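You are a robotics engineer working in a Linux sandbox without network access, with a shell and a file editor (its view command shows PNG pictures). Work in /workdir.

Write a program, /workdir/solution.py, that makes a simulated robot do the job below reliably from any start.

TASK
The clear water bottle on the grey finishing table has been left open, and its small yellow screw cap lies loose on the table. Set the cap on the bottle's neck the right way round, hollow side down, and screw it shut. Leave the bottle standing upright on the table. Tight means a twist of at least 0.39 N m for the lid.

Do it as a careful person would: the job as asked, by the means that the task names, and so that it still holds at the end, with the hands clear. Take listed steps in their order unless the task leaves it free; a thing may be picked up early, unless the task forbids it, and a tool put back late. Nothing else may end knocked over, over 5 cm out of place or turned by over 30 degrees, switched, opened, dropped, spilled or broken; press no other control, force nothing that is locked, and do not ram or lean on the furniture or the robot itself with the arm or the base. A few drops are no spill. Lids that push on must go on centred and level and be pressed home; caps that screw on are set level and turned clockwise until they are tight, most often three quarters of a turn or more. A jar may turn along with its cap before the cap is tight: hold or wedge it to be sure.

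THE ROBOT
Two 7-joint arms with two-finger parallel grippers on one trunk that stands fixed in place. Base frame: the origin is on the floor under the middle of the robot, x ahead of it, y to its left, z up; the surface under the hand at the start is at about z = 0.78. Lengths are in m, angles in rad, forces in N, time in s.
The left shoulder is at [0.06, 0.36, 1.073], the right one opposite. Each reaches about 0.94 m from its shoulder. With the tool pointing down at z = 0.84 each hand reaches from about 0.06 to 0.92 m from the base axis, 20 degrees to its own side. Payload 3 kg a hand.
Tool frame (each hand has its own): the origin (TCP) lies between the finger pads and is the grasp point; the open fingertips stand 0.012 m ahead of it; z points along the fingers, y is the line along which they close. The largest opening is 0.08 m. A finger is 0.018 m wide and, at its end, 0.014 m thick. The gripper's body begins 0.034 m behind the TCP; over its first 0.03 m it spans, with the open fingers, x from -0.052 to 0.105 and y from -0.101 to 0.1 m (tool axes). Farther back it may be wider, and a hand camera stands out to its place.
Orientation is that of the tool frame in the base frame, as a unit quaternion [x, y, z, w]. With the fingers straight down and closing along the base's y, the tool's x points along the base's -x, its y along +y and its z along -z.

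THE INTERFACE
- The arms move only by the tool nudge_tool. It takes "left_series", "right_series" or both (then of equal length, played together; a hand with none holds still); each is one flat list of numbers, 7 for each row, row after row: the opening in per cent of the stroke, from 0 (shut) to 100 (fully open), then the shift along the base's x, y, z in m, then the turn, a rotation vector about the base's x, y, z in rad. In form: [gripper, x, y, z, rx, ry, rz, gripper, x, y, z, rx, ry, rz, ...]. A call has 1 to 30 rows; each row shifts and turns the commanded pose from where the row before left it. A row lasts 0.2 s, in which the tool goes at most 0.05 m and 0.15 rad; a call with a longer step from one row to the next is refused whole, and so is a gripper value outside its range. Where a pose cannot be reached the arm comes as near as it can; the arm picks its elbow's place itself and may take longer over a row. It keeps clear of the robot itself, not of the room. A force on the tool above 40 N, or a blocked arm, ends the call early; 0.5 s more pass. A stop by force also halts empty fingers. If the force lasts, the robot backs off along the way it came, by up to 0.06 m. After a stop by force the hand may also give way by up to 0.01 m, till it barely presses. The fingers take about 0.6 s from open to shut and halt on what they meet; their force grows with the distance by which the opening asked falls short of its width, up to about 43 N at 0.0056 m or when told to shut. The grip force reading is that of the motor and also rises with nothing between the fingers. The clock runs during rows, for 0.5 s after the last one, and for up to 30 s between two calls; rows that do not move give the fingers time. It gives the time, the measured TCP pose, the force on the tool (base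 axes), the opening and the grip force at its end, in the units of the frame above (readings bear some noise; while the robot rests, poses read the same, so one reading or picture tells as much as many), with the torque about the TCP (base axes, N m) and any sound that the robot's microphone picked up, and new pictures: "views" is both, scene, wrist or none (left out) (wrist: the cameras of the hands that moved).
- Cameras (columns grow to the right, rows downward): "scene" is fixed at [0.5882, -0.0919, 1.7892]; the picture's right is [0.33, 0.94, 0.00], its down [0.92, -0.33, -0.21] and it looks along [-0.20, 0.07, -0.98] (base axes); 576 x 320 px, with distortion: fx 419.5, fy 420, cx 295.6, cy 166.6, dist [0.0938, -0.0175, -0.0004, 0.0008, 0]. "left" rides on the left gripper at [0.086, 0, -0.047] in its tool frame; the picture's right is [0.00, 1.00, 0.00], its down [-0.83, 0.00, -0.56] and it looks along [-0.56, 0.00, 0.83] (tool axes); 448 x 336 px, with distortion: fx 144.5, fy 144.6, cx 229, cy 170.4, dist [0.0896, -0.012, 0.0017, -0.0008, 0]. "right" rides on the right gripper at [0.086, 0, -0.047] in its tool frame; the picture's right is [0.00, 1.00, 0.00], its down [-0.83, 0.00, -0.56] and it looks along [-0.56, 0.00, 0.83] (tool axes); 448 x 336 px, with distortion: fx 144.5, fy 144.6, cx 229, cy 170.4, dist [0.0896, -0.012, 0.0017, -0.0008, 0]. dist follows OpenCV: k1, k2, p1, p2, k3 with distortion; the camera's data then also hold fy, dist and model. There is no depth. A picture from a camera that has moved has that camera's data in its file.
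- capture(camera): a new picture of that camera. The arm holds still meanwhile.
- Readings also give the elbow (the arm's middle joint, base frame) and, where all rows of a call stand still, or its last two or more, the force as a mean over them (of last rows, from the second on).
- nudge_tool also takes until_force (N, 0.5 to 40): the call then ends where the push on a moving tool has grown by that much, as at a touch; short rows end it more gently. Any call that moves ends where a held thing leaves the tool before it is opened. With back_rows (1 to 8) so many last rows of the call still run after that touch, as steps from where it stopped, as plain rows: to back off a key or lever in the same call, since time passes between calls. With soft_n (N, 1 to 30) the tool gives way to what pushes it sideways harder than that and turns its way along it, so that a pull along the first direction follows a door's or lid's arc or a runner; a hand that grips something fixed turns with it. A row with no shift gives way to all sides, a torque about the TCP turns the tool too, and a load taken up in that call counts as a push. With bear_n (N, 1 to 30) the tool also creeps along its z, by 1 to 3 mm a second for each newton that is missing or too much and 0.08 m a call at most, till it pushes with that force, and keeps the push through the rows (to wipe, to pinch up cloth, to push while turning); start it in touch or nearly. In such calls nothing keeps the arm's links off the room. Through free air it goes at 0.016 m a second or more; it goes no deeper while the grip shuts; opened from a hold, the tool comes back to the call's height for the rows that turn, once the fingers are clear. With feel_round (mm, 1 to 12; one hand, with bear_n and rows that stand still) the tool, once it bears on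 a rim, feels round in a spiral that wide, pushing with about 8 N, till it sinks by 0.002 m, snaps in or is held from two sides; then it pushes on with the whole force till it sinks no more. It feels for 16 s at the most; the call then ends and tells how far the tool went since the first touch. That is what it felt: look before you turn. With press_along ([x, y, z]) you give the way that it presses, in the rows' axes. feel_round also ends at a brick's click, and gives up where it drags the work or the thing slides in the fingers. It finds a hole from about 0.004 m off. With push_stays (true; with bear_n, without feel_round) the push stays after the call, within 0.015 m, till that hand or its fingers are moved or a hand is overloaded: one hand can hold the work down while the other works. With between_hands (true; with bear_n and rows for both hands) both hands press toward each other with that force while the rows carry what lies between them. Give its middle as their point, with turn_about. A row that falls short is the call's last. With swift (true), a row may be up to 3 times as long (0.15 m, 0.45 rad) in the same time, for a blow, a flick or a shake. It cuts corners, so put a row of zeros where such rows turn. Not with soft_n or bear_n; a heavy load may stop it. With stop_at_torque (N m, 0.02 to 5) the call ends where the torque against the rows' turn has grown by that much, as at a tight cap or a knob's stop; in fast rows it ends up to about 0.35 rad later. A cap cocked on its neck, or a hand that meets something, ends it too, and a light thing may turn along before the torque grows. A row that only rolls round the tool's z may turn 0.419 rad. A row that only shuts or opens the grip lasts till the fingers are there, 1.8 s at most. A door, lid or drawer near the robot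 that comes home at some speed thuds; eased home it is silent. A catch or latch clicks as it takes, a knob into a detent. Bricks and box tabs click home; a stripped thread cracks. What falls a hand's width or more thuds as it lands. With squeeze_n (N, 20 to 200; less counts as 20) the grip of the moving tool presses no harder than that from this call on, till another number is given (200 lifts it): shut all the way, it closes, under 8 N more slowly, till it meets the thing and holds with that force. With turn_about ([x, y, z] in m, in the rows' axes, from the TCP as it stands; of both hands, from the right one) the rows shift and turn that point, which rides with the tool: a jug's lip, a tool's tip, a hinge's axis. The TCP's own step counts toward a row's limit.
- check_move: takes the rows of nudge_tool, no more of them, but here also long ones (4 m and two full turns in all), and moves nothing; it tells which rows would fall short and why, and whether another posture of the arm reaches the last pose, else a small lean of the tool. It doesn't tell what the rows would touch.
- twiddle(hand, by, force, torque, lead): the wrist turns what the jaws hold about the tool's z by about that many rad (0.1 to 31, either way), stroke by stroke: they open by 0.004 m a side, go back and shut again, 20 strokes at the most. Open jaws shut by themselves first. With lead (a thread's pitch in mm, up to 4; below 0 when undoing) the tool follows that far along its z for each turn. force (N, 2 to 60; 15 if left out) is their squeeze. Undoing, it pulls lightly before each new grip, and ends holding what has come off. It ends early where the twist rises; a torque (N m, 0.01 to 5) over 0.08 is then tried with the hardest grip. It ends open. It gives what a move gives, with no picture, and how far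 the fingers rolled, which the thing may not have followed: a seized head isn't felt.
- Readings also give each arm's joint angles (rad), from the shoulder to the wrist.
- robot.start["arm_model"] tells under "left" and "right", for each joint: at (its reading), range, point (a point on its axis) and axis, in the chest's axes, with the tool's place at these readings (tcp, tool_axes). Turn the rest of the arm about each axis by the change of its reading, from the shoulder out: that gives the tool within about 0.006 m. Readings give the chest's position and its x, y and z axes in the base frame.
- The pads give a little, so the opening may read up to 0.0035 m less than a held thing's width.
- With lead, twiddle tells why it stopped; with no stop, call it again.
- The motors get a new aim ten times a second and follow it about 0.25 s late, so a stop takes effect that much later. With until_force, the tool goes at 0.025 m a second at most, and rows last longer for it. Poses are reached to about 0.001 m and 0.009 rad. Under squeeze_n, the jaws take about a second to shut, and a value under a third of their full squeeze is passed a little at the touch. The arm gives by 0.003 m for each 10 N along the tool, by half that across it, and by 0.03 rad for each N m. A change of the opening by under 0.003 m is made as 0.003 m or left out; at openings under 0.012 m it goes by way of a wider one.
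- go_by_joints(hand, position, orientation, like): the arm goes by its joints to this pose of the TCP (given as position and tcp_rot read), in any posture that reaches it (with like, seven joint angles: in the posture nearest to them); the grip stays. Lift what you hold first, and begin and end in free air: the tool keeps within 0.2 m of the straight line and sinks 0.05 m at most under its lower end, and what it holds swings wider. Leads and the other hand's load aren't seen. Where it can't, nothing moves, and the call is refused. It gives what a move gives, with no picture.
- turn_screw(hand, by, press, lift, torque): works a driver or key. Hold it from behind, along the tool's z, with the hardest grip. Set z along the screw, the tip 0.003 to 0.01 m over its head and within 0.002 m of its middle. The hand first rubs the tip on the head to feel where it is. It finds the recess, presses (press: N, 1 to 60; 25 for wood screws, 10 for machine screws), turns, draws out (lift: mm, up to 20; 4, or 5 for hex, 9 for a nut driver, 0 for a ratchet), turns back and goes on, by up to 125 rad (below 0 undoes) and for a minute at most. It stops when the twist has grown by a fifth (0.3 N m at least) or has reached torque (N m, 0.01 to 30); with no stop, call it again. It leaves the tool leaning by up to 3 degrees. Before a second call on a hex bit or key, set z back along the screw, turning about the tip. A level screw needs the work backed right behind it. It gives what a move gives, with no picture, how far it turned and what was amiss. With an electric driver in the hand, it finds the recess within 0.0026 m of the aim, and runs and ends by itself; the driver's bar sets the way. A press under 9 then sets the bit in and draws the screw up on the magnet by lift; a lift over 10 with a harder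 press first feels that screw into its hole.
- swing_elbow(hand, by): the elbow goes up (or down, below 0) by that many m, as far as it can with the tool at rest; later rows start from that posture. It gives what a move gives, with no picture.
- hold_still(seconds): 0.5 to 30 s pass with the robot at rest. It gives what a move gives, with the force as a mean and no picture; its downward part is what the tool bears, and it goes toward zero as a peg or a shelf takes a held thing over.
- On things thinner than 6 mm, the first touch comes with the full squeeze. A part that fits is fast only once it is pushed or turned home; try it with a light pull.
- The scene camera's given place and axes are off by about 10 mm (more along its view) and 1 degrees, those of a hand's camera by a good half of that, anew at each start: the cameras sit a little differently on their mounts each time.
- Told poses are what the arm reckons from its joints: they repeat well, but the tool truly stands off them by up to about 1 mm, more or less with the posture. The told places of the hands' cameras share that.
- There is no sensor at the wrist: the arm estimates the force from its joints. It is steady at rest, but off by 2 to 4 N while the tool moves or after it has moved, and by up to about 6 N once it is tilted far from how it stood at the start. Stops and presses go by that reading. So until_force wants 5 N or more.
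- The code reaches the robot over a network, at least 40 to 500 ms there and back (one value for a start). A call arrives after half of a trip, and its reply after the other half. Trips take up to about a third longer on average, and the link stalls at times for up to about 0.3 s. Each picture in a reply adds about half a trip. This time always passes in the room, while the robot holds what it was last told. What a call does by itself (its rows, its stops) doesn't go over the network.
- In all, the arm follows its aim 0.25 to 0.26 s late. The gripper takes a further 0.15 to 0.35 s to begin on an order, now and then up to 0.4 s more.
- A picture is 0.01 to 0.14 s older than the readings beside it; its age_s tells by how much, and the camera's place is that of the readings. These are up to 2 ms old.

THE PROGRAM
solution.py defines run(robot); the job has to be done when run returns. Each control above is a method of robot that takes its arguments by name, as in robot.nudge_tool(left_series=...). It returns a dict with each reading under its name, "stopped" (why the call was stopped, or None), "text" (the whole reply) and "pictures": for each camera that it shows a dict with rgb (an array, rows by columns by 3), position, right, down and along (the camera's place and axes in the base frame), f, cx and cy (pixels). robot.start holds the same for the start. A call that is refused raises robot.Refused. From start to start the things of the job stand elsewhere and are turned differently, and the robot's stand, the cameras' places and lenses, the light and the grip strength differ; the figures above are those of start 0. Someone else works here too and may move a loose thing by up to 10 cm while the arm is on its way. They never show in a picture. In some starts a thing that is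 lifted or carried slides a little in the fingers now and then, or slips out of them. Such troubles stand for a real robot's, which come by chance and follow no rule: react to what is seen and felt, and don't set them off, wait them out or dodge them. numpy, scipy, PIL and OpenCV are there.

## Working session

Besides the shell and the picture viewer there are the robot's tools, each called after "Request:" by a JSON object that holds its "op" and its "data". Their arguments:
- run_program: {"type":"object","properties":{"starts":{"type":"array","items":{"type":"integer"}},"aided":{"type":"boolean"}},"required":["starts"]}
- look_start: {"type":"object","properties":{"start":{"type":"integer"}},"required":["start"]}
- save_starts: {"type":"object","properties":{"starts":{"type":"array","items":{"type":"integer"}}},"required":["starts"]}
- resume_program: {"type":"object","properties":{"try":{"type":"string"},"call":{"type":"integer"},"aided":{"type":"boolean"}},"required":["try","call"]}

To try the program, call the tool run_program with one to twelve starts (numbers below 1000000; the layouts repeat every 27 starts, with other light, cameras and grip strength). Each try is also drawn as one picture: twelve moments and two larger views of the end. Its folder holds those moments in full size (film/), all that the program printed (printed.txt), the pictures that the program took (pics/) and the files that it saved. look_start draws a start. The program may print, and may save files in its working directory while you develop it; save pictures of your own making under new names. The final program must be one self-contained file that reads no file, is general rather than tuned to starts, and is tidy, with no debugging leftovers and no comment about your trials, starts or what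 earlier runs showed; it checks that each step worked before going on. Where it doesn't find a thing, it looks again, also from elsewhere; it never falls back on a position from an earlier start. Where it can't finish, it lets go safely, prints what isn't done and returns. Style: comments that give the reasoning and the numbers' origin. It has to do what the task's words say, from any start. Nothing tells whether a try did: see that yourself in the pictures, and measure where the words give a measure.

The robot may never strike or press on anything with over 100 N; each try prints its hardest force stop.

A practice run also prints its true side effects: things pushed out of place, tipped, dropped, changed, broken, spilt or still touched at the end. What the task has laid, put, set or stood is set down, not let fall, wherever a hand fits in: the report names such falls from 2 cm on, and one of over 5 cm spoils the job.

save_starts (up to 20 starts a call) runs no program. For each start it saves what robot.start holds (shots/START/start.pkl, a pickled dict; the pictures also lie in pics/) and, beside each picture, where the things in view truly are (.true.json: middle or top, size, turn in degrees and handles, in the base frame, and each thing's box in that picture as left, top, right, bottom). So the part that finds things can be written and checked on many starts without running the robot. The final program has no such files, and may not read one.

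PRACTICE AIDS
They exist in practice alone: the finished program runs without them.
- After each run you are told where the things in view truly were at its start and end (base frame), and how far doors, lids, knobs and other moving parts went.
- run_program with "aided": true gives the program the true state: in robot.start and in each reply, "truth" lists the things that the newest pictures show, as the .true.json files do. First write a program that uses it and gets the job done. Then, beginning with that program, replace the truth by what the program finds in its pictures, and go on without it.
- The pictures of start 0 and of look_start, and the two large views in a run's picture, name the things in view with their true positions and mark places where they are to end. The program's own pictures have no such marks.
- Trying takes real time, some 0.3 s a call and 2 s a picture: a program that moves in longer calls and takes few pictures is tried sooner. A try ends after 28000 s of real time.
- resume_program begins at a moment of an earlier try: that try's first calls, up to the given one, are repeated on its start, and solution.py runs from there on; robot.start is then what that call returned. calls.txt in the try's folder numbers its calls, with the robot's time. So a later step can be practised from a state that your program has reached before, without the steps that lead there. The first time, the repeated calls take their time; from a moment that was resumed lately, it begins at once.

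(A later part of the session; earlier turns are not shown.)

Request:
{"op": "run_program", "data": {"starts": [87,88,89,90,91,92,93,94,95,96,97,98], "aided": true}}

```text
start 87: the program ran to its end; ended at 277 s after 180 calls; force stops 0; side effects: none; picture: runs/017_start87/film.png
truly, at the start (base frame, m): water bottle middle [0.864, 0.055, 0.909], turned 18.0 degrees; drink flask middle [0.542, 0.326, 0.906], turned -139.0 degrees
truly, at the end (base frame, m): water bottle middle [0.864, 0.055, 0.909], turned 18.0 degrees; lid middle [0.68, 0.548, 0.786], turned -151.0 degrees; drink flask middle [0.542, 0.326, 0.906], turned -139.0 degrees; statement stack middle [0.913, 0.384, 0.825], turned -135.0 degrees; statement stack middle [0.913, 0.384, 0.795], turned -139.0 degrees
> [0 t=0] survey 
> [11 t=11] calibrate left 67mm lean 40
   mount n=8 [ 0.8  2.5  8.2 -1.   3.2  3.2] miss 0.34px [-1.   0.2]
> [34 t=43] calibrate right 39mm lean 60
Trouble: the right arm found no way to its next posture.
> [37 t=49] survey 
> [48 t=62] calibrate right 39mm lean 60
   mount n=8 [-2.3  5.4  6.5 -2.1 11.1  2.4] miss 0.23px [-0.4  0.7]
> [70 t=91] pick_cap left 33mm lean 45
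Trouble: the right arm found no way to its next posture.
> [70 t=91] survey 
Trouble: go_by_joints was refused: it found no way there; nothing moved.
> [73 t=122] survey 
> [88 t=139] pick_cap left 45mm lean 35
   measure_cap #96 [0.6794 0.5136] err [-0.6  0.6]mm (0.2, 1.0)
   touch #99 True [0.6791 0.5138 0.7945] model 780.7
   held #101 prior [-4.3 -0.   6.3] fit [ 0.7 -1.2 -3.3 -0. ] [-5.6 -0.   6.8] s0.94 true [-3.7 -0.7  6.6] tilt 0
> [105 t=174] seat_cap left 110mm lean 35
   measure_ring #114 [0.863  0.0558] err [-1.   0.8]mm (15.1, 1.0)
   held #115 prior [-4.3 -0.   6.3] fit [-0.3  0.7  3.5  0.1] [-3.7  0.   5.9] s0.73 true [-3.4 -0.9  6.6] tilt 0
Trouble: the left hand fell short of its aim.
> [119 t=193] survey 
> [135 t=213] seat_cap left 110mm lean 35
Trouble: the right arm found no way to its next posture.
> [137 t=217] survey 
> [151 t=234] seat_cap left 110mm lean 35
Trouble: the right arm found no way to its next posture.
> [153 t=237] survey 
> [166 t=253] lay_cap left 45mm lean 35
   ## cap [0.68  0.548 0.806] -> [0.68  0.548 0.787] tilt 0 at call 175 t=270.6
   touch #175 True [0.6793 0.5485 0.7945] 
Not done: the cap is not on the bottle.
end: 179 calls t=277

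start 88: the program ran to its end; ended at 261 s after 165 calls; force stops 0; side effects: none; picture: runs/017_start88/film.png
truly, at the start (base frame, m): water bottle middle [0.633, -0.305, 0.909], turned 91.0 degrees; drink flask middle [0.683, 0.042, 0.906], turned 177.0 degrees; lid middle [0.848, -0.048, 0.786], turned 177.0 degrees
truly, at the end (base frame, m): water bottle middle [0.632, -0.304, 0.909], turned 90.0 degrees; drink flask middle [0.686, 0.053, 0.906], turned 178.0 degrees; lid middle [0.632, -0.304, 1.035], turned 178.0 degrees
> [0 t=0] survey 
> [12 t=11] calibrate left 26mm lean 40
   mount n=7 [  1.9  -5.  -12.4 -17.9  -5.5   4.2] miss 0.34px [ 0.4 -0.5]
> [33 t=38] calibrate right 45mm lean 0
   mount n=8 [-2.  -4.3 -7.5 -6.   2.9 -4.6] miss 0.25px [-0.1  0.1]
> [55 t=68] carry flask left 134mm lean 0
   measure_flask #61 [0.6815 0.0425] err [-1.5  0.5]mm (1.3, 0.88)
   ## flask [0.683 0.042 0.906] -> [0.682 0.042 0.923] tilt 0 at call 65 t=93.7
   ## flask [0.682 0.042 0.923] -> [0.688 0.099 0.908] tilt 4 at call 66 t=96.5
   touch #67 True [0.6823 0.1108 1.0389] 
   measure_flask #70 [0.6854 0.0938] err [-1.6  0.8]mm (1.5, 0.94)
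> [70 t=100] pick_cap right 23mm lean 25
   measure_cap #77 [ 0.8482 -0.0487] err [ 0.2 -0.7]mm (0.2, 1.0)
   touch #80 True [ 0.8479 -0.0485  0.795 ] model 781.2
   held #82 prior [-2.9  0.   7. ] fit [ 0.9 -3.4 -3.8  0.3] [-5.2  0.   9.7] s1.00 true [-3.5 -0.5  7.2] tilt 0
> [86 t=126] seat_cap right 113mm lean 25
   measure_ring #90 [ 0.6328 -0.3045] err [-0.2  0.5]mm (15.0, 1.0)
   held #91 prior [-2.9  0.   7. ] fit [ 0.4 -3.3 -4.6  0.2] [-4.6  0.   9.9] s0.98 true [-3.7 -0.3  7.1] tilt 0
   touch #94 True [ 0.631  -0.3084  1.049 ] 
   touch #97 True [ 0.6342 -0.3007  1.0467] cap-bottle [0. 1.] z 1.038 tilt 1 in hand [-3.3  0.1  8. ]
   measure_cap #101 [ 0.6335 -0.3041] err [-0.5 -1.1]mm (-0.1, 1.0)
> [102 t=147] screw left 42mm lean -90 right 117mm lean 0
   measure_cap #113 [ 0.6322 -0.3044] err [-1.8 -1.4]mm (0.3, 1.0)
   measure_cap #117 [ 0.6304 -0.3045] err [-0.6 -0.5]mm (0.4, 1.0)
   stroke 137 False False
   stroke 260 True False
   twists [0.47 0.53 0.57 0.64 0.62 0.6 ]
   stroke 275 False True
   measure_cap #144 [ 0.629  -0.3053] err [-3.  -1.3]mm (-0.0, 1.0)
> [151 t=240] carry flask left 136mm lean 0
   measure_flask #156 [0.6847 0.0924] err [-2.3 -0.6]mm (1.3, 0.81)
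   ## flask [0.686 0.094 0.909] -> [0.687 0.039 0.909] tilt 6 at call 161 t=257.3
   touch #162 True [0.6853 0.0266 1.0389] 
   measure_flask #165 [0.6859 0.052 ] err [-0.1 -1. ]mm (1.9, 0.65)
Done: the bottle is screwed shut.
end: 165 calls t=261

start 89: the program ran to its end; ended at 446 s after 283 calls; force stops 0; side effects: purple bottle tipped; purple bottle on the floor; purple bottle was pushed out of place; picture: runs/017_start89/film.png
truly, at the start (base frame, m): water bottle middle [0.582, 0.002, 0.909], turned -25.0 degrees; drink flask middle [0.668, 0.146, 0.906], turned -173.0 degrees
truly, at the end (base frame, m): water bottle middle [0.58, 0.005, 0.909], turned -25.0 degrees; lid middle [0.58, 0.005, 1.035], turned -101.0 degrees
54 t=64] carry flask left 57mm lean 0
   measure_flask #61 [0.6674 0.1472] err [-0.6  1.2]mm (2.4, 0.81)
   ## flask [0.669 0.145 0.906] -> [0.631 0.199 0.909] tilt 19 at call 66 t=116.0
   touch #67 True [0.6047 0.2309 1.0352] 
   ## flask [0.631 0.199 0.909] -> [0.483 0.4   0.732] tilt 129 at call 68 t=118.8
   ## call 69 heard: thud, thud, thud
   measure_flask #70 None  (0.0, 0.04)
   measure_flask #70 None  None
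Trouble: the flask is not where it was.
> [70 t=120] survey 
> [90 t=145] pick_cap left 46mm lean 25
   measure_cap #100 [0.8454 0.0967] err [0.4 0.7]mm (0.4, 1.0)
   touch #103 True [0.8458 0.0968 0.795 ] model 781.2
   held #105 prior [-3.5  0.   6.7] fit [ 0.5 -3.  -6.5  0.2] [-5.2  0.   9.2] s1.00 true [-3.6  1.1  7.1] tilt 0
   ## cap [0.827 0.108 0.846] -> [0.794 0.104 0.786] tilt 0 at call 108 t=175.5
   ## call 108 nudge_tool stopped: stopped in row 9 (left hand): the held thing left the tool; the commanded pose is now the measured one
   ## call 108 heard: thud
Trouble: what was held has left the fingers.
> [114 t=186] survey 
> [137 t=217] pick_cap left 49mm lean 0
   measure_cap #146 [0.7951 0.1056] err [1.1 1.6]mm (0.0, 1.0)
   touch #149 True [0.7959 0.1059 0.7922] model 780.2
   held #151 prior [ 0.1 -0.   5.8] fit [ 0.2 -0.7 -0.8 -0.1] [-0.1  0.   6.5] s1.00 true [-1.5 -0.7  5.3] tilt 0
> [155 t=246] seat_cap left 114mm lean 0
   measure_ring #158 [0.5825 0.002 ] err [0.5 0. ]mm (14.9, 1.0)
   held #159 prior [ 0.1 -0.   5.8] fit [ 0.9 -3.1 -1.3 -0. ] [-0.8  0.   8.9] s1.00 true [-1.7 -1.   8.5] tilt 0
   touch #162 True [ 0.582  -0.0027  1.0516] 
   touch #165 True [0.5818 0.0058 1.0477] cap-bottle [0. 0.] z 1.038 tilt 0 in hand [-0.9 -0.7  9.7]
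   measure_cap #169 [0.5808 0.0056] err [-0.2  1.6]mm (-0.0, 1.0)
> [170 t=265] screw left 43mm lean -90 right 100mm lean 0
   measure_cap #180 [0.5803 0.0049] err [-0.7  0.9]mm (-0.1, 1.0)
   measure_cap #184 [0.5796 0.0048] err [-0.4 -0.2]mm (-0.3, 1.0)
   stroke 137 False False
   stroke 258 True False
   twists [0.52 0.56 0.49 0.46 0.41 0.42 0.64 0.66 0.76]
   stroke 282 False True
   measure_cap #214 [0.5769 0.0045] err [-3.1 -0.5]mm (-0.5, 0.97)
Trouble: no clear way was found to put things back.
> [221 t=362] survey 
Trouble: no clear way was found to put things back.
> [242 t=389] survey 
Trouble: no clear way was found to put things back.
> [262 t=417] survey 
Trouble: no clear way was found to put things back.
Not done: the flask is not back in its place.
end: 283 calls t=446

start 90: the program ran to its end; ended at 234 s after 147 calls; force stops 0; side effects: none; picture: runs/017_start90/film.png
truly, at the start (base frame, m): water bottle middle [0.707, -0.202, 0.909], turned 118.0 degrees; drink flask middle [0.688, 0.044, 0.906], turned -176.0 degrees
truly, at the end (base frame, m): water bottle middle [0.707, -0.203, 0.909], turned 117.0 degrees; lid middle [0.707, -0.203, 1.035], turned -46.0 degrees
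> [0 t=0] survey 
> [11 t=11] calibrate left 26mm lean 40
   mount n=8 [-5.7 -0.3 -2.6 -2.2  8.7 -8.9] miss 0.21px [0.2 0.4]
> [34 t=40] calibrate right 45mm lean 0
   mount n=8 [ 0.4  2.3 -0.5  2.9  2.6 -4. ] miss 0.24px [-0.3  1. ]
> [55 t=65] pick_cap left 29mm lean 45
   measure_cap #64 [0.8559 0.0682] err [-0.1 -0.8]mm (0.3, 1.0)
   touch #67 True [0.8557 0.0682 0.7951] model 781.7
   held #69 prior [-5.1 -0.   5.1] fit [ 0.  -1.8 -0.6 -0. ] [-6.3 -0.   6.3] s1.00 true [-6.2 -0.4  5.2] tilt 0
> [73 t=103] seat_cap left 96mm lean 45
   measure_ring #82 [ 0.7072 -0.2015] err [0.2 0.5]mm (15.0, 1.0)
   held #83 prior [-5.1 -0.   5.1] fit [ 1.  -6.4  4.9  0.5] [-10.3  -0.    8.9] s1.00 true [-6.  -0.3  5.6] tilt 0
   touch #86 True [ 0.7139 -0.2075  1.0499] 
   touch #89 True [ 0.7069 -0.2014  1.0475] cap-bottle [0. 1.] z 1.039 tilt 5 in hand [-6.6 -0.5  5.5]
   measure_cap #93 [ 0.7067 -0.2017] err [-0.3 -0.7]mm (0.2, 1.0)
> [94 t=134] screw left 37mm lean -90 right 117mm lean 0
   measure_cap #105 [ 0.7054 -0.2019] err [-1.6 -0.9]mm (0.3, 1.0)
   measure_cap #109 [ 0.7059 -0.2026] err [-1.1 -0.6]mm (0.2, 1.0)
   stroke 137 False False
   stroke 256 True False
   twists [0.36 0.52 0.55 0.65 0.49 0.53 0.66 0.71]
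   stroke 278 False True
   measure_cap #138 [ 0.704  -0.2048] err [-3.  -1.8]mm (-0.0, 1.0)
Done: the bottle is screwed shut.
end: 147 calls t=234

start 91: the program ran to its end; ended at 390 s after 247 calls; force stops 0; side effects: none; picture: runs/017_start91/film.png
truly, at the start (base frame, m): water bottle middle [0.673, -0.13, 0.909], turned -120.0 degrees; drink flask middle [0.597, 0.095, 0.906], turned -140.0 degrees
truly, at the end (base frame, m): water bottle middle [0.671, -0.13, 0.909], turned -122.0 degrees; lid middle [0.671, -0.13, 1.035], turned 78.0 degrees
2]mm (15.2, 1.0)
   held #97 prior [-4.3  0.   6.2] fit [ 0.9 -3.  -1.   0.2] [-6.8 -0.   8.1] s0.88 true [-6.6 -0.8  6.9] tilt 1
   touch #100 True [ 0.6713 -0.1345  1.0568] 
   touch #103 True [ 0.6725 -0.126   1.0542] cap-bottle [1. 6.] z 1.045 tilt 1 in hand [-6.6 -1.2  6.8]
   measure_ring #106 [ 0.6718 -0.1301] err [-1.2 -0.1]mm (15.3, 1.0)
   held #107 prior [-4.3  0.   6.2] fit [ 1.1 -3.1 -0.4  0.1] [-7.1 -0.   8.1] s0.83 true [-7.5 -1.   7.2] tilt 3
   touch #110 True [ 0.6718 -0.1338  1.057 ] 
   touch #113 True [ 0.6729 -0.1255  1.054 ] cap-bottle [1. 7.] z 1.045 tilt 1 in hand [-6.8 -0.7  6.5]
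   measure_ring #116 [ 0.6718 -0.1303] err [-1.2 -0.3]mm (15.2, 1.0)
Trouble: the cap does not sink onto the neck.
> [118 t=174] lay_cap left 45mm lean 35
   ## cap [0.79  0.165 0.804] -> [0.79  0.165 0.787] tilt 3 at call 124 t=186.2
   touch #124 True [0.79   0.1634 0.7969] 
> [128 t=193] pick_cap left 50mm lean 25
   measure_cap #132 [0.7904 0.165 ] err [-0.6 -1. ]mm (-0.0, 0.92)
   touch #135 True [0.7908 0.165  0.7949] model 781.1
   held #137 prior [-3.9  0.   6.6] fit [ 1.7 -3.1 -3.6  0.4] [-6.7  0.   8.7] s0.98 true [-4.9 -0.3  6.3] tilt 0
> [141 t=213] seat_cap left 113mm lean 25
   measure_ring #149 [ 0.6724 -0.1303] err [-0.6 -0.3]mm (15.2, 1.0)
   held #150 prior [-3.9  0.   6.6] fit [-0.9 -0.  -4.   0.1] [-3.  0.  7.] s0.88 true [-3.3  0.4  6.5] tilt 0
   touch #153 True [ 0.6755 -0.1296  1.0553] 
   touch #156 True [ 0.6674 -0.1324  1.0523] cap-bottle [-6. -2.] z 1.044 tilt 1 in hand [-3.8 -0.5  7.4]
   measure_ring #159 [ 0.672  -0.1302] err [-1.  -0.2]mm (15.2, 1.0)
   held #160 prior [-3.9  0.   6.6] fit [ 1.1 -3.2 -3.5  0.5] [-6.3  0.   9. ] s0.90 true [-3.1 -0.2  6.8] tilt 1
   touch #163 True [ 0.6786 -0.1282  1.0506] 
   touch #166 True [ 0.6711 -0.1305  1.0461] cap-bottle [0. 0.] z 1.038 tilt 0 in hand [-2.5 -0.1  7.8]
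   measure_cap #170 [ 0.6722 -0.1297] err [0.2 0.3]mm (0.4, 1.0)
> [171 t=257] screw left 42mm lean -90 right 117mm lean 0
   measure_cap #182 [ 0.6719 -0.1301] err [-0.1 -0.1]mm (0.1, 1.0)
   measure_cap #186 [ 0.6724 -0.1287] err [-0.6  0.3]mm (0.1, 1.0)
   stroke 137 False False
   stroke 257 True False
   twists [0.25 0.26 0.29 0.4  0.37 0.23 0.22 0.3  0.3  0.26 0.31 0.43 0.46 0.3 ]
   stroke 296 False False
   stroke 303 True False
   twists [0.45 0.36 0.5  0.66 0.76]
   stroke 316 False True
   measure_cap #237 [ 0.6681 -0.1334] err [-1.9  0.6]mm (-0.2, 1.0)
Done: the bottle is screwed shut.
end: 247 calls t=390

start 92: the program ran to its end; ended at 224 s after 150 calls; force stops 0; side effects: none; picture: runs/017_start92/film.png
truly, at the start (base frame, m): water bottle middle [0.839, -0.155, 0.909], turned 2.0 degrees; drink flask middle [0.468, -0.202, 0.906], turned -94.0 degrees; statement stack middle [0.692, 0.144, 0.825], turned -90.0 degrees; lid middle [0.437, 0.071, 0.786], turned -94.0 degrees; statement stack middle [0.692, 0.144, 0.795], turned -94.0 degrees
truly, at the end (base frame, m): water bottle middle [0.839, -0.154, 0.909], turned 0.0 degrees; drink flask middle [0.468, -0.202, 0.906], turned -94.0 degrees
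> [0 t=0] survey 
> [11 t=10] calibrate left 57mm lean 60
   mount n=8 [ 1.1 -3.6  6.4  5.1  1.  -8.5] miss 0.22px [1.9 0.2]
> [34 t=39] calibrate right 36mm lean 20
   mount n=8 [  3.4   3.3   1.2  -3.4   5.4 -10.4] miss 0.31px [ 0.6 -0. ]
> [57 t=69] pick_cap right 48mm lean 25
   measure_cap #62 [0.4368 0.0718] err [-0.2  0.8]mm (0.1, 1.0)
   touch #65 True [0.4365 0.0711 0.7949] model 781.1
   held #67 prior [-3. -0.  7.] fit [-1.6 -0.6 -6.3 -0.1] [-1.8  0.   8.2] s0.92 true [-4.2 -0.3  6.8] tilt 0
> [71 t=92] seat_cap right 113mm lean 25
   measure_ring #75 [ 0.8395 -0.1547] err [0.5 0.3]mm (15.1, 1.0)
   held #76 prior [-3. -0.  7.] fit [-2.1 -1.8 -3.8  0.1] [-1.8  0.   9.5] s0.88 true [-2.7  0.2  8. ] tilt 0
   touch #79 True [ 0.8454 -0.1531  1.0512] 
   touch #82 True [ 0.8374 -0.155   1.0464] cap-bottle [0. 0.] z 1.038 tilt 0 in hand [-3.   0.2  7.9]
   measure_cap #86 [ 0.8393 -0.1545] err [1.3 0.5]mm (0.2, 1.0)
> [87 t=114] screw left 39mm lean -90 right 112mm lean 20
   measure_cap #103 [ 0.8394 -0.1549] err [1.4 0.1]mm (0.1, 1.0)
   measure_cap #107 [ 0.8394 -0.1547] err [1.4 0.3]mm (0.0, 1.0)
   stroke 69 False False
   stroke 138 False False
   stroke 207 False False
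   stroke 258 True False
   twists [0.52 0.68 0.66 0.7 ]
   stroke 268 False True
   measure_cap #140 [ 0.841  -0.1541] err [ 2.  -0.1]mm (-0.2, 1.0)
Done: the bottle is screwed shut.
end: 150 calls t=224

start 93: the program ran to its end; ended at 519 s after 346 calls; force stops 0; side effects: none; picture: runs/017_start93/film.png
truly, at the start (base frame, m): water bottle middle [0.855, -0.043, 0.909], turned 91.0 degrees; drink flask middle [0.639, 0.233, 0.906], turned -141.0 degrees
truly, at the end (base frame, m): water bottle middle [0.864, -0.047, 0.909], turned 92.0 degrees; statement stack middle [1.021, 0.171, 0.825], turned -137.0 degrees; statement stack middle [1.021, 0.171, 0.795], turned -141.0 degrees; drink flask middle [0.639, 0.233, 0.906], turned -141.0 degrees; mobile phone middle [1.088, -0.249, 0.784], turned -41.0 degrees
an 35
   measure_cap #141 [0.7633 0.4542] err [0.3 0.2]mm (0.5, 1.0)
   touch #144 True [0.763  0.4544 0.795 ] model 781.2
   held #146 prior [-4.1 -0.   6.4] fit [-1.3  1.9 -4.6 -0.2] [-2.   0.   5.6] s0.94 true [-4.3  0.1  6.8] tilt 0
> [150 t=233] seat_cap left 110mm lean 35
   measure_ring #159 [ 0.7928 -0.0268] err [-0.2  0.2]mm (15.1, 1.0)
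   held #160 prior [-4.1 -0.   6.4] fit [-3.2  1.  31.6 -0.7] [-0.9  0.   7.4] s0.81 true [-5.9 -0.3 10.1] tilt 35
Trouble: the left hand fell short of its aim.
> [164 t=254] survey 
> [183 t=279] seat_cap left 110mm lean 35
   measure_ring #194 [ 0.7924 -0.0269] err [-0.6  0.1]mm (15.2, 1.0)
   held #195 prior [-4.1 -0.   6.4] fit [-2.6  0.4 32.1 -0.4] [-1.8  0.   7.6] s0.88 true [-5.6 -0.4 10.2] tilt 35
Trouble: the left hand fell short of its aim.
> [199 t=303] survey 
> [215 t=324] seat_cap left 110mm lean 35
   measure_ring #225 [ 0.7927 -0.0271] err [-0.3 -0.1]mm (15.1, 1.0)
   held #226 prior [-4.1 -0.   6.4] fit [-3.4  1.3 32.5 -0.5] [-0.6  0.   7.2] s0.88 true [-5.3 -0.4 10.1] tilt 35
Trouble: the left hand fell short of its aim.
> [230 t=347] survey 
> [245 t=366] seat_cap left 110mm lean 35
   measure_ring #254 [ 0.7924 -0.0271] err [-0.6 -0.1]mm (15.1, 1.0)
   held #255 prior [-4.1 -0.   6.4] fit [-1.6 -1.6 31.5 -0.2] [-3.7 -0.   8.6] s0.96 true [-5.7  0.6  9.4] tilt 35
Trouble: the left hand fell short of its aim.
> [259 t=386] survey 
> [277 t=410] lay_cap left 45mm lean 35
   touch #287 True [0.7281 0.4542 0.8055] 
   ## cap [0.728 0.453 0.794] -> [0.739 0.446 0.786] tilt 0 at call 288 t=430.4
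> [291 t=435] carry bottle left 110mm lean 40
   measure_ring #301 [ 0.7927 -0.027 ] err [-0.3  0. ]mm (15.2, 1.0)
   ## call 305 nudge_tool stopped: stopped in row 5 (left hand): the held thing left the tool; the commanded pose is now the measured one
   touch #306 True [ 0.7937 -0.025   1.053 ] 
Trouble: what was held has left the fingers.
> [312 t=470] survey 
> [325 t=484] carry bottle left 110mm lean 40
   measure_ring #337 [ 0.7956 -0.0266] err [-0.4  0.4]mm (15.3, 1.0)
   ## bottle [ 0.796 -0.027  0.909] -> [ 0.796 -0.027  0.925] tilt 0 at call 341 t=510.6
   ## bottle [ 0.796 -0.027  0.925] -> [ 0.863 -0.046  0.926] tilt 1 at call 342 t=512.9
   ## bottle [ 0.863 -0.046  0.926] -> [ 0.863 -0.046  0.909] tilt 1 at call 343 t=515.8
   touch #343 True [ 0.8614 -0.0454  1.0299] 
   measure_ring #346 [ 0.8639 -0.0464] err [-0.1  0.6]mm (15.1, 1.0)
Not done: the cap is not on the bottle.
end: 346 calls t=518

start 94: the program ran to its end; ended at 95 s after 80 calls; force stops 0; side effects: none; picture: runs/017_start94/film.png
truly, at the start (base frame, m): water bottle middle [0.69, 0.187, 0.909], turned 79.0 degrees; drink flask middle [0.475, 0.456, 0.906], turned -134.0 degrees
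truly, at the end (base frame, m): water bottle middle [0.69, 0.187, 0.909], turned 79.0 degrees; drink flask middle [0.475, 0.456, 0.906], turned -134.0 degrees
> [0 t=0] survey 
> [15 t=17] calibrate left 45mm lean 0
   mount n=8 [-1.9  5.7  2.4 -0.3  6.8 -3.6] miss 0.43px [-0.3  0.8]
> [34 t=41] calibrate right 26mm lean 40
Trouble: the right arm found no way to its next posture.
> [38 t=50] survey 
> [49 t=61] calibrate right 26mm lean 40
   mount n=8 [-2.1 -8.   7.3 -0.8  8.4  9.5] miss 0.34px [-0.9  1.1]
> [71 t=88] pick_cap left 44mm lean 15
Trouble: the right arm found no way to its next posture.
> [71 t=88] survey 
Trouble: go_by_joints was refused: it found no way there; nothing moved.
> [73 t=94] survey 
Trouble: go_by_joints was refused: it found no way there; nothing moved.
> [74 t=94] survey 
Trouble: go_by_joints was refused: it found no way there; nothing moved.
> [75 t=94] survey 
Trouble: go_by_joints was refused: it found no way there; nothing moved.
Not done: the cap is not on the bottle.
end: 76 calls t=94

start 95: the program ran to its end; ended at 308 s after 206 calls; force stops 0; side effects: none; picture: runs/017_start95/film.png
truly, at the start (base frame, m): water bottle middle [0.761, -0.095, 0.909], turned 145.0 degrees; drink flask middle [0.559, 0.133, 0.906], turned -129.0 degrees
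truly, at the end (base frame, m): water bottle middle [0.762, -0.1, 0.909], turned 144.0 degrees
> [0 t=0] survey 
> [11 t=10] calibrate left 67mm lean 40
   mount n=8 [ 0.3 -2.   3.2 -2.4  3.   2.9] miss 0.32px [ 0.8 -0.2]
> [34 t=39] calibrate right 36mm lean 20
   mount n=8 [ 0.6  6.4 -8.5 -2.2  2.   6.6] miss 0.27px [ 0.3 -0. ]
> [56 t=65] pick_cap left 45mm lean 35
   measure_cap #68 [0.7324 0.2113] err [ 0.4 -1.7]mm (0.4, 1.0)
   touch #71 True [0.7319 0.2119 0.7952] model 781.4
   held #73 prior [-3.8 -0.   6.6] fit [ 1.1 -1.5  2.4 -0.5] [-5.6 -0.   7.2] s0.85 true [-5.6 -0.5  6.1] tilt 0
   ## cap [0.723 0.237 0.841] -> [0.703 0.287 0.787] tilt 179 at call 76 t=97.7
   ## call 76 nudge_tool stopped: stopped in row 5 (left hand): the held thing left the tool; the commanded pose is now the measured one
Trouble: what was held has left the fingers.
> [82 t=107] survey 
> [93 t=117] pick_cap left 45mm lean 35
   measure_cap #100 [0.7032 0.2857] err [ 0.2 -1.3]mm (1.0, 1.0)
   touch #103 True [0.7036 0.2851 0.7954] model 781.6
   held #105 prior [-4.6  0.   6. ] fit [ 0.2  3.9 21.7 -0.2] [-2.6  0.   2.7] s0.75 true [-5.6 -0.1  6.4] tilt 180
> [109 t=143] turn_over left 45mm lean -55 right 37mm lean -90
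   held #121 prior [-4.6  0.   6. ] fit [ -0.4   0.2 -13.1   0.1] [-4.2  0.   6.1] s0.83 true [-6.1 -0.1  7. ] tilt 90
   held #127 prior [0. 0. 2.] fit [-0.4 -2.6  1.8  0.1] [0.4 0.  4.6] s0.85 true [-1.1  0.3  3.6] tilt 90
> [129 t=173] seat_cap right 102mm lean 0
   measure_ring #138 [ 0.7612 -0.0959] err [ 0.2 -0.9]mm (14.7, 1.0)
   held #139 prior [0. 0. 2.] fit [-1.1 -2.8  0.4  0.2] [1.1 0.  4.8] s0.90 true [1.1 0.3 4.4] tilt 0
   touch #142 True [ 0.7594 -0.092   1.0439] 
   touch #145 True [ 0.7619 -0.0994  1.0416] cap-bottle [0. 0.] z 1.038 tilt 0 in hand [0.6 0.1 3.6]
   measure_cap #149 [ 0.7626 -0.1018] err [ 0.6 -1.8]mm (0.0, 1.0)
> [150 t=203] screw left 43mm lean -90 right 91mm lean 0
   measure_cap #165 [ 0.7626 -0.1   ] err [ 0.6 -0. ]mm (0.2, 1.0)
   measure_cap #169 [ 0.7622 -0.1001] err [ 0.2 -0.1]mm (0.1, 1.0)
   stroke 138 False False
   stroke 258 True False
   twists [0.47 0.45 0.51 0.67 0.66 0.61]
   stroke 274 False True
   measure_cap #196 [ 0.7606 -0.101 ] err [-1.4 -1. ]mm (-0.2, 1.0)
Done: the bottle is screwed shut.
end: 206 calls t=308

start 96: the program ran to its end; ended at 269 s after 163 calls; force stops 0; side effects: none; picture: runs/017_start96/film.png
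truly, at the start (base frame, m): water bottle middle [0.787, -0.191, 0.909], turned 16.0 degrees; drink flask middle [0.614, -0.257, 0.906], turned -84.0 degrees; statement stack middle [0.73, 0.016, 0.825], turned -80.0 degrees; statement stack middle [0.73, 0.016, 0.795], turned -84.0 degrees
truly, at the end (base frame, m): water bottle middle [0.787, -0.19, 0.909], turned 17.0 degrees; drink flask middle [0.614, -0.257, 0.906], turned -84.0 degrees
> [0 t=0] survey 
> [12 t=15] calibrate left 57mm lean 60
   mount n=7 [ 0.2  3.4  1.9 -4.8  6.5 -0.7] miss 0.18px [1.2 0.6]
> [33 t=48] calibrate right 36mm lean 20
   mount n=8 [-4.2 -1.4  6.2 -5.8 -4.2 -1.8] miss 0.18px [0.2 0.3]
> [56 t=81] pick_cap right 49mm lean 0
   measure_cap #65 [ 0.4898 -0.0985] err [-1.2  0.5]mm (0.1, 0.98)
   touch #68 True [ 0.4904 -0.099   0.7923] model 780.3
   held #70 prior [0.6 0.  5.7] fit [-0.7  0.2 -1.8 -0.3] [1.3 0.  5.5] s0.92 true [-0.6  0.1  5.3] tilt 0
> [74 t=113] seat_cap right 86mm lean 0
   measure_ring #78 [ 0.787  -0.1907] err [-0.   0.3]mm (15.0, 1.0)
   held #79 prior [0.6 0.  5.7] fit [-0.4 -0.8  0.2 -0. ] [ 1.  -0.   6.6] s0.79 true [0.2 0.5 6.2] tilt 1
   touch #82 True [ 0.7901 -0.1948  1.0478] 
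   touch #85 True [ 0.7862 -0.1891  1.044 ] cap-bottle [0. 1.] z 1.038 tilt 0 in hand [ 0.2 -0.1  6. ]
   measure_cap #89 [ 0.7852 -0.1895] err [-0.8  0.5]mm (-0.0, 1.0)
> [90 t=137] screw right 29mm lean -90 left 45mm lean 60
   measure_cap #103 [ 0.7872 -0.1898] err [1.2 0.2]mm (0.2, 1.0)
   measure_cap #107 [ 0.7884 -0.1897] err [1.4 0.3]mm (0.2, 1.0)
   stroke 46 False False
   stroke 91 False False
   stroke 137 False False
   stroke 183 False False
   stroke 228 False False
   stroke 250 True False
   twists [0.2  0.29 0.29 0.45 0.45 0.53 0.62 0.58 0.63 0.76]
   stroke 278 False True
   measure_cap #154 [ 0.7871 -0.1896] err [0.1 0.4]mm (-0.1, 1.0)
Done: the bottle is screwed shut.
end: 163 calls t=269

start 97: the program ran to its end; ended at 318 s after 167 calls; force stops 0; side effects: none; picture: runs/017_start97/film.png
truly, at the start (base frame, m): water bottle middle [0.601, -0.101, 0.909], turned -31.0 degrees; drink flask middle [0.664, 0.127, 0.906], turned 178.0 degrees
truly, at the end (base frame, m): water bottle middle [0.601, -0.102, 0.909], turned -31.0 degrees; drink flask middle [0.664, 0.123, 0.906], turned 178.0 degrees; lid middle [0.601, -0.102, 1.035], turned -91.0 degrees
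> [0 t=0] survey 
> [11 t=12] calibrate left 45mm lean 0
   mount n=7 [-6.   0.9 -8.9  5.9  4.5 -0.4] miss 0.10px [0.1 0. ]
> [29 t=39] calibrate right 45mm lean 0
   mount n=8 [-0.2  3.2  1.8 -6.2  6.7  2.6] miss 0.19px [ 0.3 -0.1]
> [51 t=69] carry flask left 107mm lean 40
   measure_flask #59 [0.6639 0.1263] err [-0.1 -0.7]mm (2.1, 0.96)
   ## flask [0.664 0.127 0.906] -> [0.664 0.127 0.924] tilt 0 at call 63 t=119.6
   ## flask [0.664 0.127 0.924] -> [0.936 0.173 0.924] tilt 0 at call 64 t=126.5
   ## flask [0.939 0.173 0.924] -> [0.939 0.173 0.906] tilt 0 at call 66 t=130.9
   touch #66 True [0.9386 0.1731 1.019 ] 
   measure_flask #69 [0.9379 0.1723] err [-1.1 -0.7]mm (1.9, 0.98)
> [69 t=134] pick_cap left 44mm lean 25
   measure_cap #74 [0.8291 0.0127] err [ 0.1 -0.3]mm (0.2, 1.0)
   touch #77 True [0.8295 0.0124 0.7946] model 780.8
   held #79 prior [-3.7  0.   6.7] fit [-0.9 -0.  -4.2 -0.1] [-2.8 -0.   7.1] s1.00 true [-3.9 -0.2  6.6] tilt 0
> [83 t=159] seat_cap left 113mm lean 25
   measure_ring #86 [ 0.6008 -0.1011] err [-0.2 -0.1]mm (15.0, 1.0)
   held #87 prior [-3.7  0.   6.7] fit [-0.  -1.7 -3.1  0.3] [-4.4 -0.   8.2] s1.00 true [-3.5 -0.   6.8] tilt 0
   touch #90 True [ 0.6059 -0.1051  1.0506] 
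   touch #93 True [ 0.5996 -0.1003  1.0461] cap-bottle [0. 0.] z 1.038 tilt 0 in hand [-3.3 -0.5  7.4]
   measure_cap #97 [ 0.6004 -0.1014] err [-0.6 -0.4]mm (0.4, 1.0)
> [98 t=180] screw right 44mm lean -90 left 117mm lean 0
   measure_cap #112 [ 0.6001 -0.1005] err [-0.9  0.5]mm (0.1, 1.0)
   measure_cap #116 [ 0.5992 -0.1005] err [-1.8  0.5]mm (0.1, 0.97)
   stroke 137 False False
   stroke 261 True False
   twists [0.52 0.6  0.58 0.64 0.66]
   stroke 274 False True
   measure_cap #142 [ 0.5973 -0.1007] err [-3.7  1.3]mm (-0.3, 1.0)
> [150 t=285] carry flask left 113mm lean 40
   measure_flask #157 [0.9381 0.1723] err [-0.9 -0.7]mm (2.1, 1.0)
   ## flask [0.939 0.173 0.906] -> [0.939 0.172 0.923] tilt 0 at call 161 t=303.0
   ## flask [0.939 0.172 0.923] -> [0.667 0.124 0.923] tilt 1 at call 162 t=309.9
   ## flask [0.664 0.125 0.923] -> [0.664 0.124 0.906] tilt 1 at call 164 t=314.1
   touch #164 True [0.6625 0.1251 1.0199] 
   measure_flask #167 [0.6635 0.1225] err [-0.5 -0.5]mm (2.1, 0.98)
Done: the bottle is screwed shut.
end: 167 calls t=317

start 98: the program ran to its end; ended at 374 s after 216 calls; force stops 0; side effects: none; picture: runs/017_start98/film.png
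truly, at the start (base frame, m): water bottle middle [0.819, -0.171, 0.909], turned -154.0 degrees; drink flask middle [0.713, 0.013, 0.906], turned -129.0 degrees
truly, at the end (base frame, m): water bottle middle [0.82, -0.168, 0.909], turned -155.0 degrees; lid middle [0.82, -0.168, 1.035], turned -76.0 degrees; drink flask middle [0.713, 0.013, 0.906], turned -129.0 degrees; statement stack middle [0.966, 0.142, 0.825], turned -125.0 degrees; mobile phone middle [1.119, -0.255, 0.784], turned -29.0 degrees
.171  0.925] -> [ 0.735 -0.109  0.926] tilt 0 at call 65 t=111.0
   ## bottle [ 0.735 -0.109  0.926] -> [ 0.734 -0.109  0.909] tilt 0 at call 66 t=114.2
   touch #66 True [ 0.7348 -0.1096  1.0306] 
   measure_ring #69 [ 0.7337 -0.1077] err [-0.3  0.3]mm (14.9, 1.0)
> [69 t=117] pick_cap left 45mm lean 25
   measure_cap #78 [0.7148 0.2311] err [-0.2  0.1]mm (0.6, 1.0)
   touch #81 True [0.7155 0.2314 0.795 ] model 781.2
   held #83 prior [-3.8  0.   6.6] fit [-0.2 -1.1 -3.9  0.1] [-4.1 -0.   7.6] s1.00 true [-3.8  0.3  6.9] tilt 0
> [87 t=148] seat_cap left 48mm lean 25
   measure_ring #91 [ 0.7333 -0.1074] err [-0.7  0.6]mm (15.2, 1.0)
   held #92 prior [-3.8  0.   6.6] fit [-0.5 -0.7  1.9  0.2] [-3.7 -0.   7.4] s0.75 true [-3.7 -0.4  7. ] tilt 0
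Trouble: the left hand fell short of its aim.
> [96 t=160] survey 
> [112 t=181] seat_cap left 48mm lean 25
   measure_ring #121 [ 0.7335 -0.107 ] err [-0.5  1. ]mm (15.2, 1.0)
   held #122 prior [-3.8  0.   6.6] fit [-0.2 -1.1 -1.7  0.2] [-4.1 -0.   7.7] s0.92 true [-3.4 -0.1  7.8] tilt 0
   touch #125 True [ 0.7368 -0.1096  1.0481] 
   touch #128 True [ 0.7298 -0.1044  1.0467] cap-bottle [-2.  1.] z 1.038 tilt 1 in hand [-3.8 -0.4  7.8]
   measure_cap #132 [ 0.7337 -0.1068] err [0.7 0.2]mm (0.4, 1.0)
> [133 t=214] screw right 34mm lean -90 left 40mm lean 20
   measure_cap #150 [ 0.7334 -0.1068] err [0.4 0.2]mm (0.2, 1.0)
   measure_cap #154 [ 0.7342 -0.1071] err [ 0.2 -0.1]mm (0.1, 1.0)
   stroke 69 False False
   stroke 138 False False
   stroke 206 False False
   stroke 257 True False
   twists [0.45 0.59 0.56 0.64 0.62 0.63]
   stroke 273 False True
   measure_cap #189 [ 0.7344 -0.1075] err [ 0.4 -0.5]mm (-0.2, 1.0)
> [199 t=343] carry bottle right 67mm lean 20
   measure_cap #207 [ 0.7339 -0.1059] err [-0.1  1.1]mm (-0.0, 1.0)
   ## bottle [ 0.734 -0.107  0.909] -> [ 0.734 -0.107  0.925] tilt 0 at call 211 t=363.3
   ## cap [ 0.734 -0.107  1.035] -> [ 0.734 -0.107  1.051] tilt 0 at call 211 t=363.3
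   ## bottle [ 0.734 -0.107  0.925] -> [ 0.818 -0.17   0.926] tilt 0 at call 212 t=366.5
   ## cap [ 0.734 -0.107  1.051] -> [ 0.818 -0.17   1.052] tilt 0 at call 212 t=366.5
   ## bottle [ 0.818 -0.17   0.926] -> [ 0.819 -0.169  0.909] tilt 0 at call 213 t=369.6
   ## cap [ 0.818 -0.17   1.052] -> [ 0.818 -0.169  1.035] tilt 0 at call 213 t=369.6
   touch #213 True [ 0.8183 -0.1681  1.0303] 
   measure_cap #216 [ 0.8197 -0.1668] err [-0.3  1.2]mm (-0.1, 1.0)
Done: the bottle is screwed shut.
end: 216 calls t=373
```

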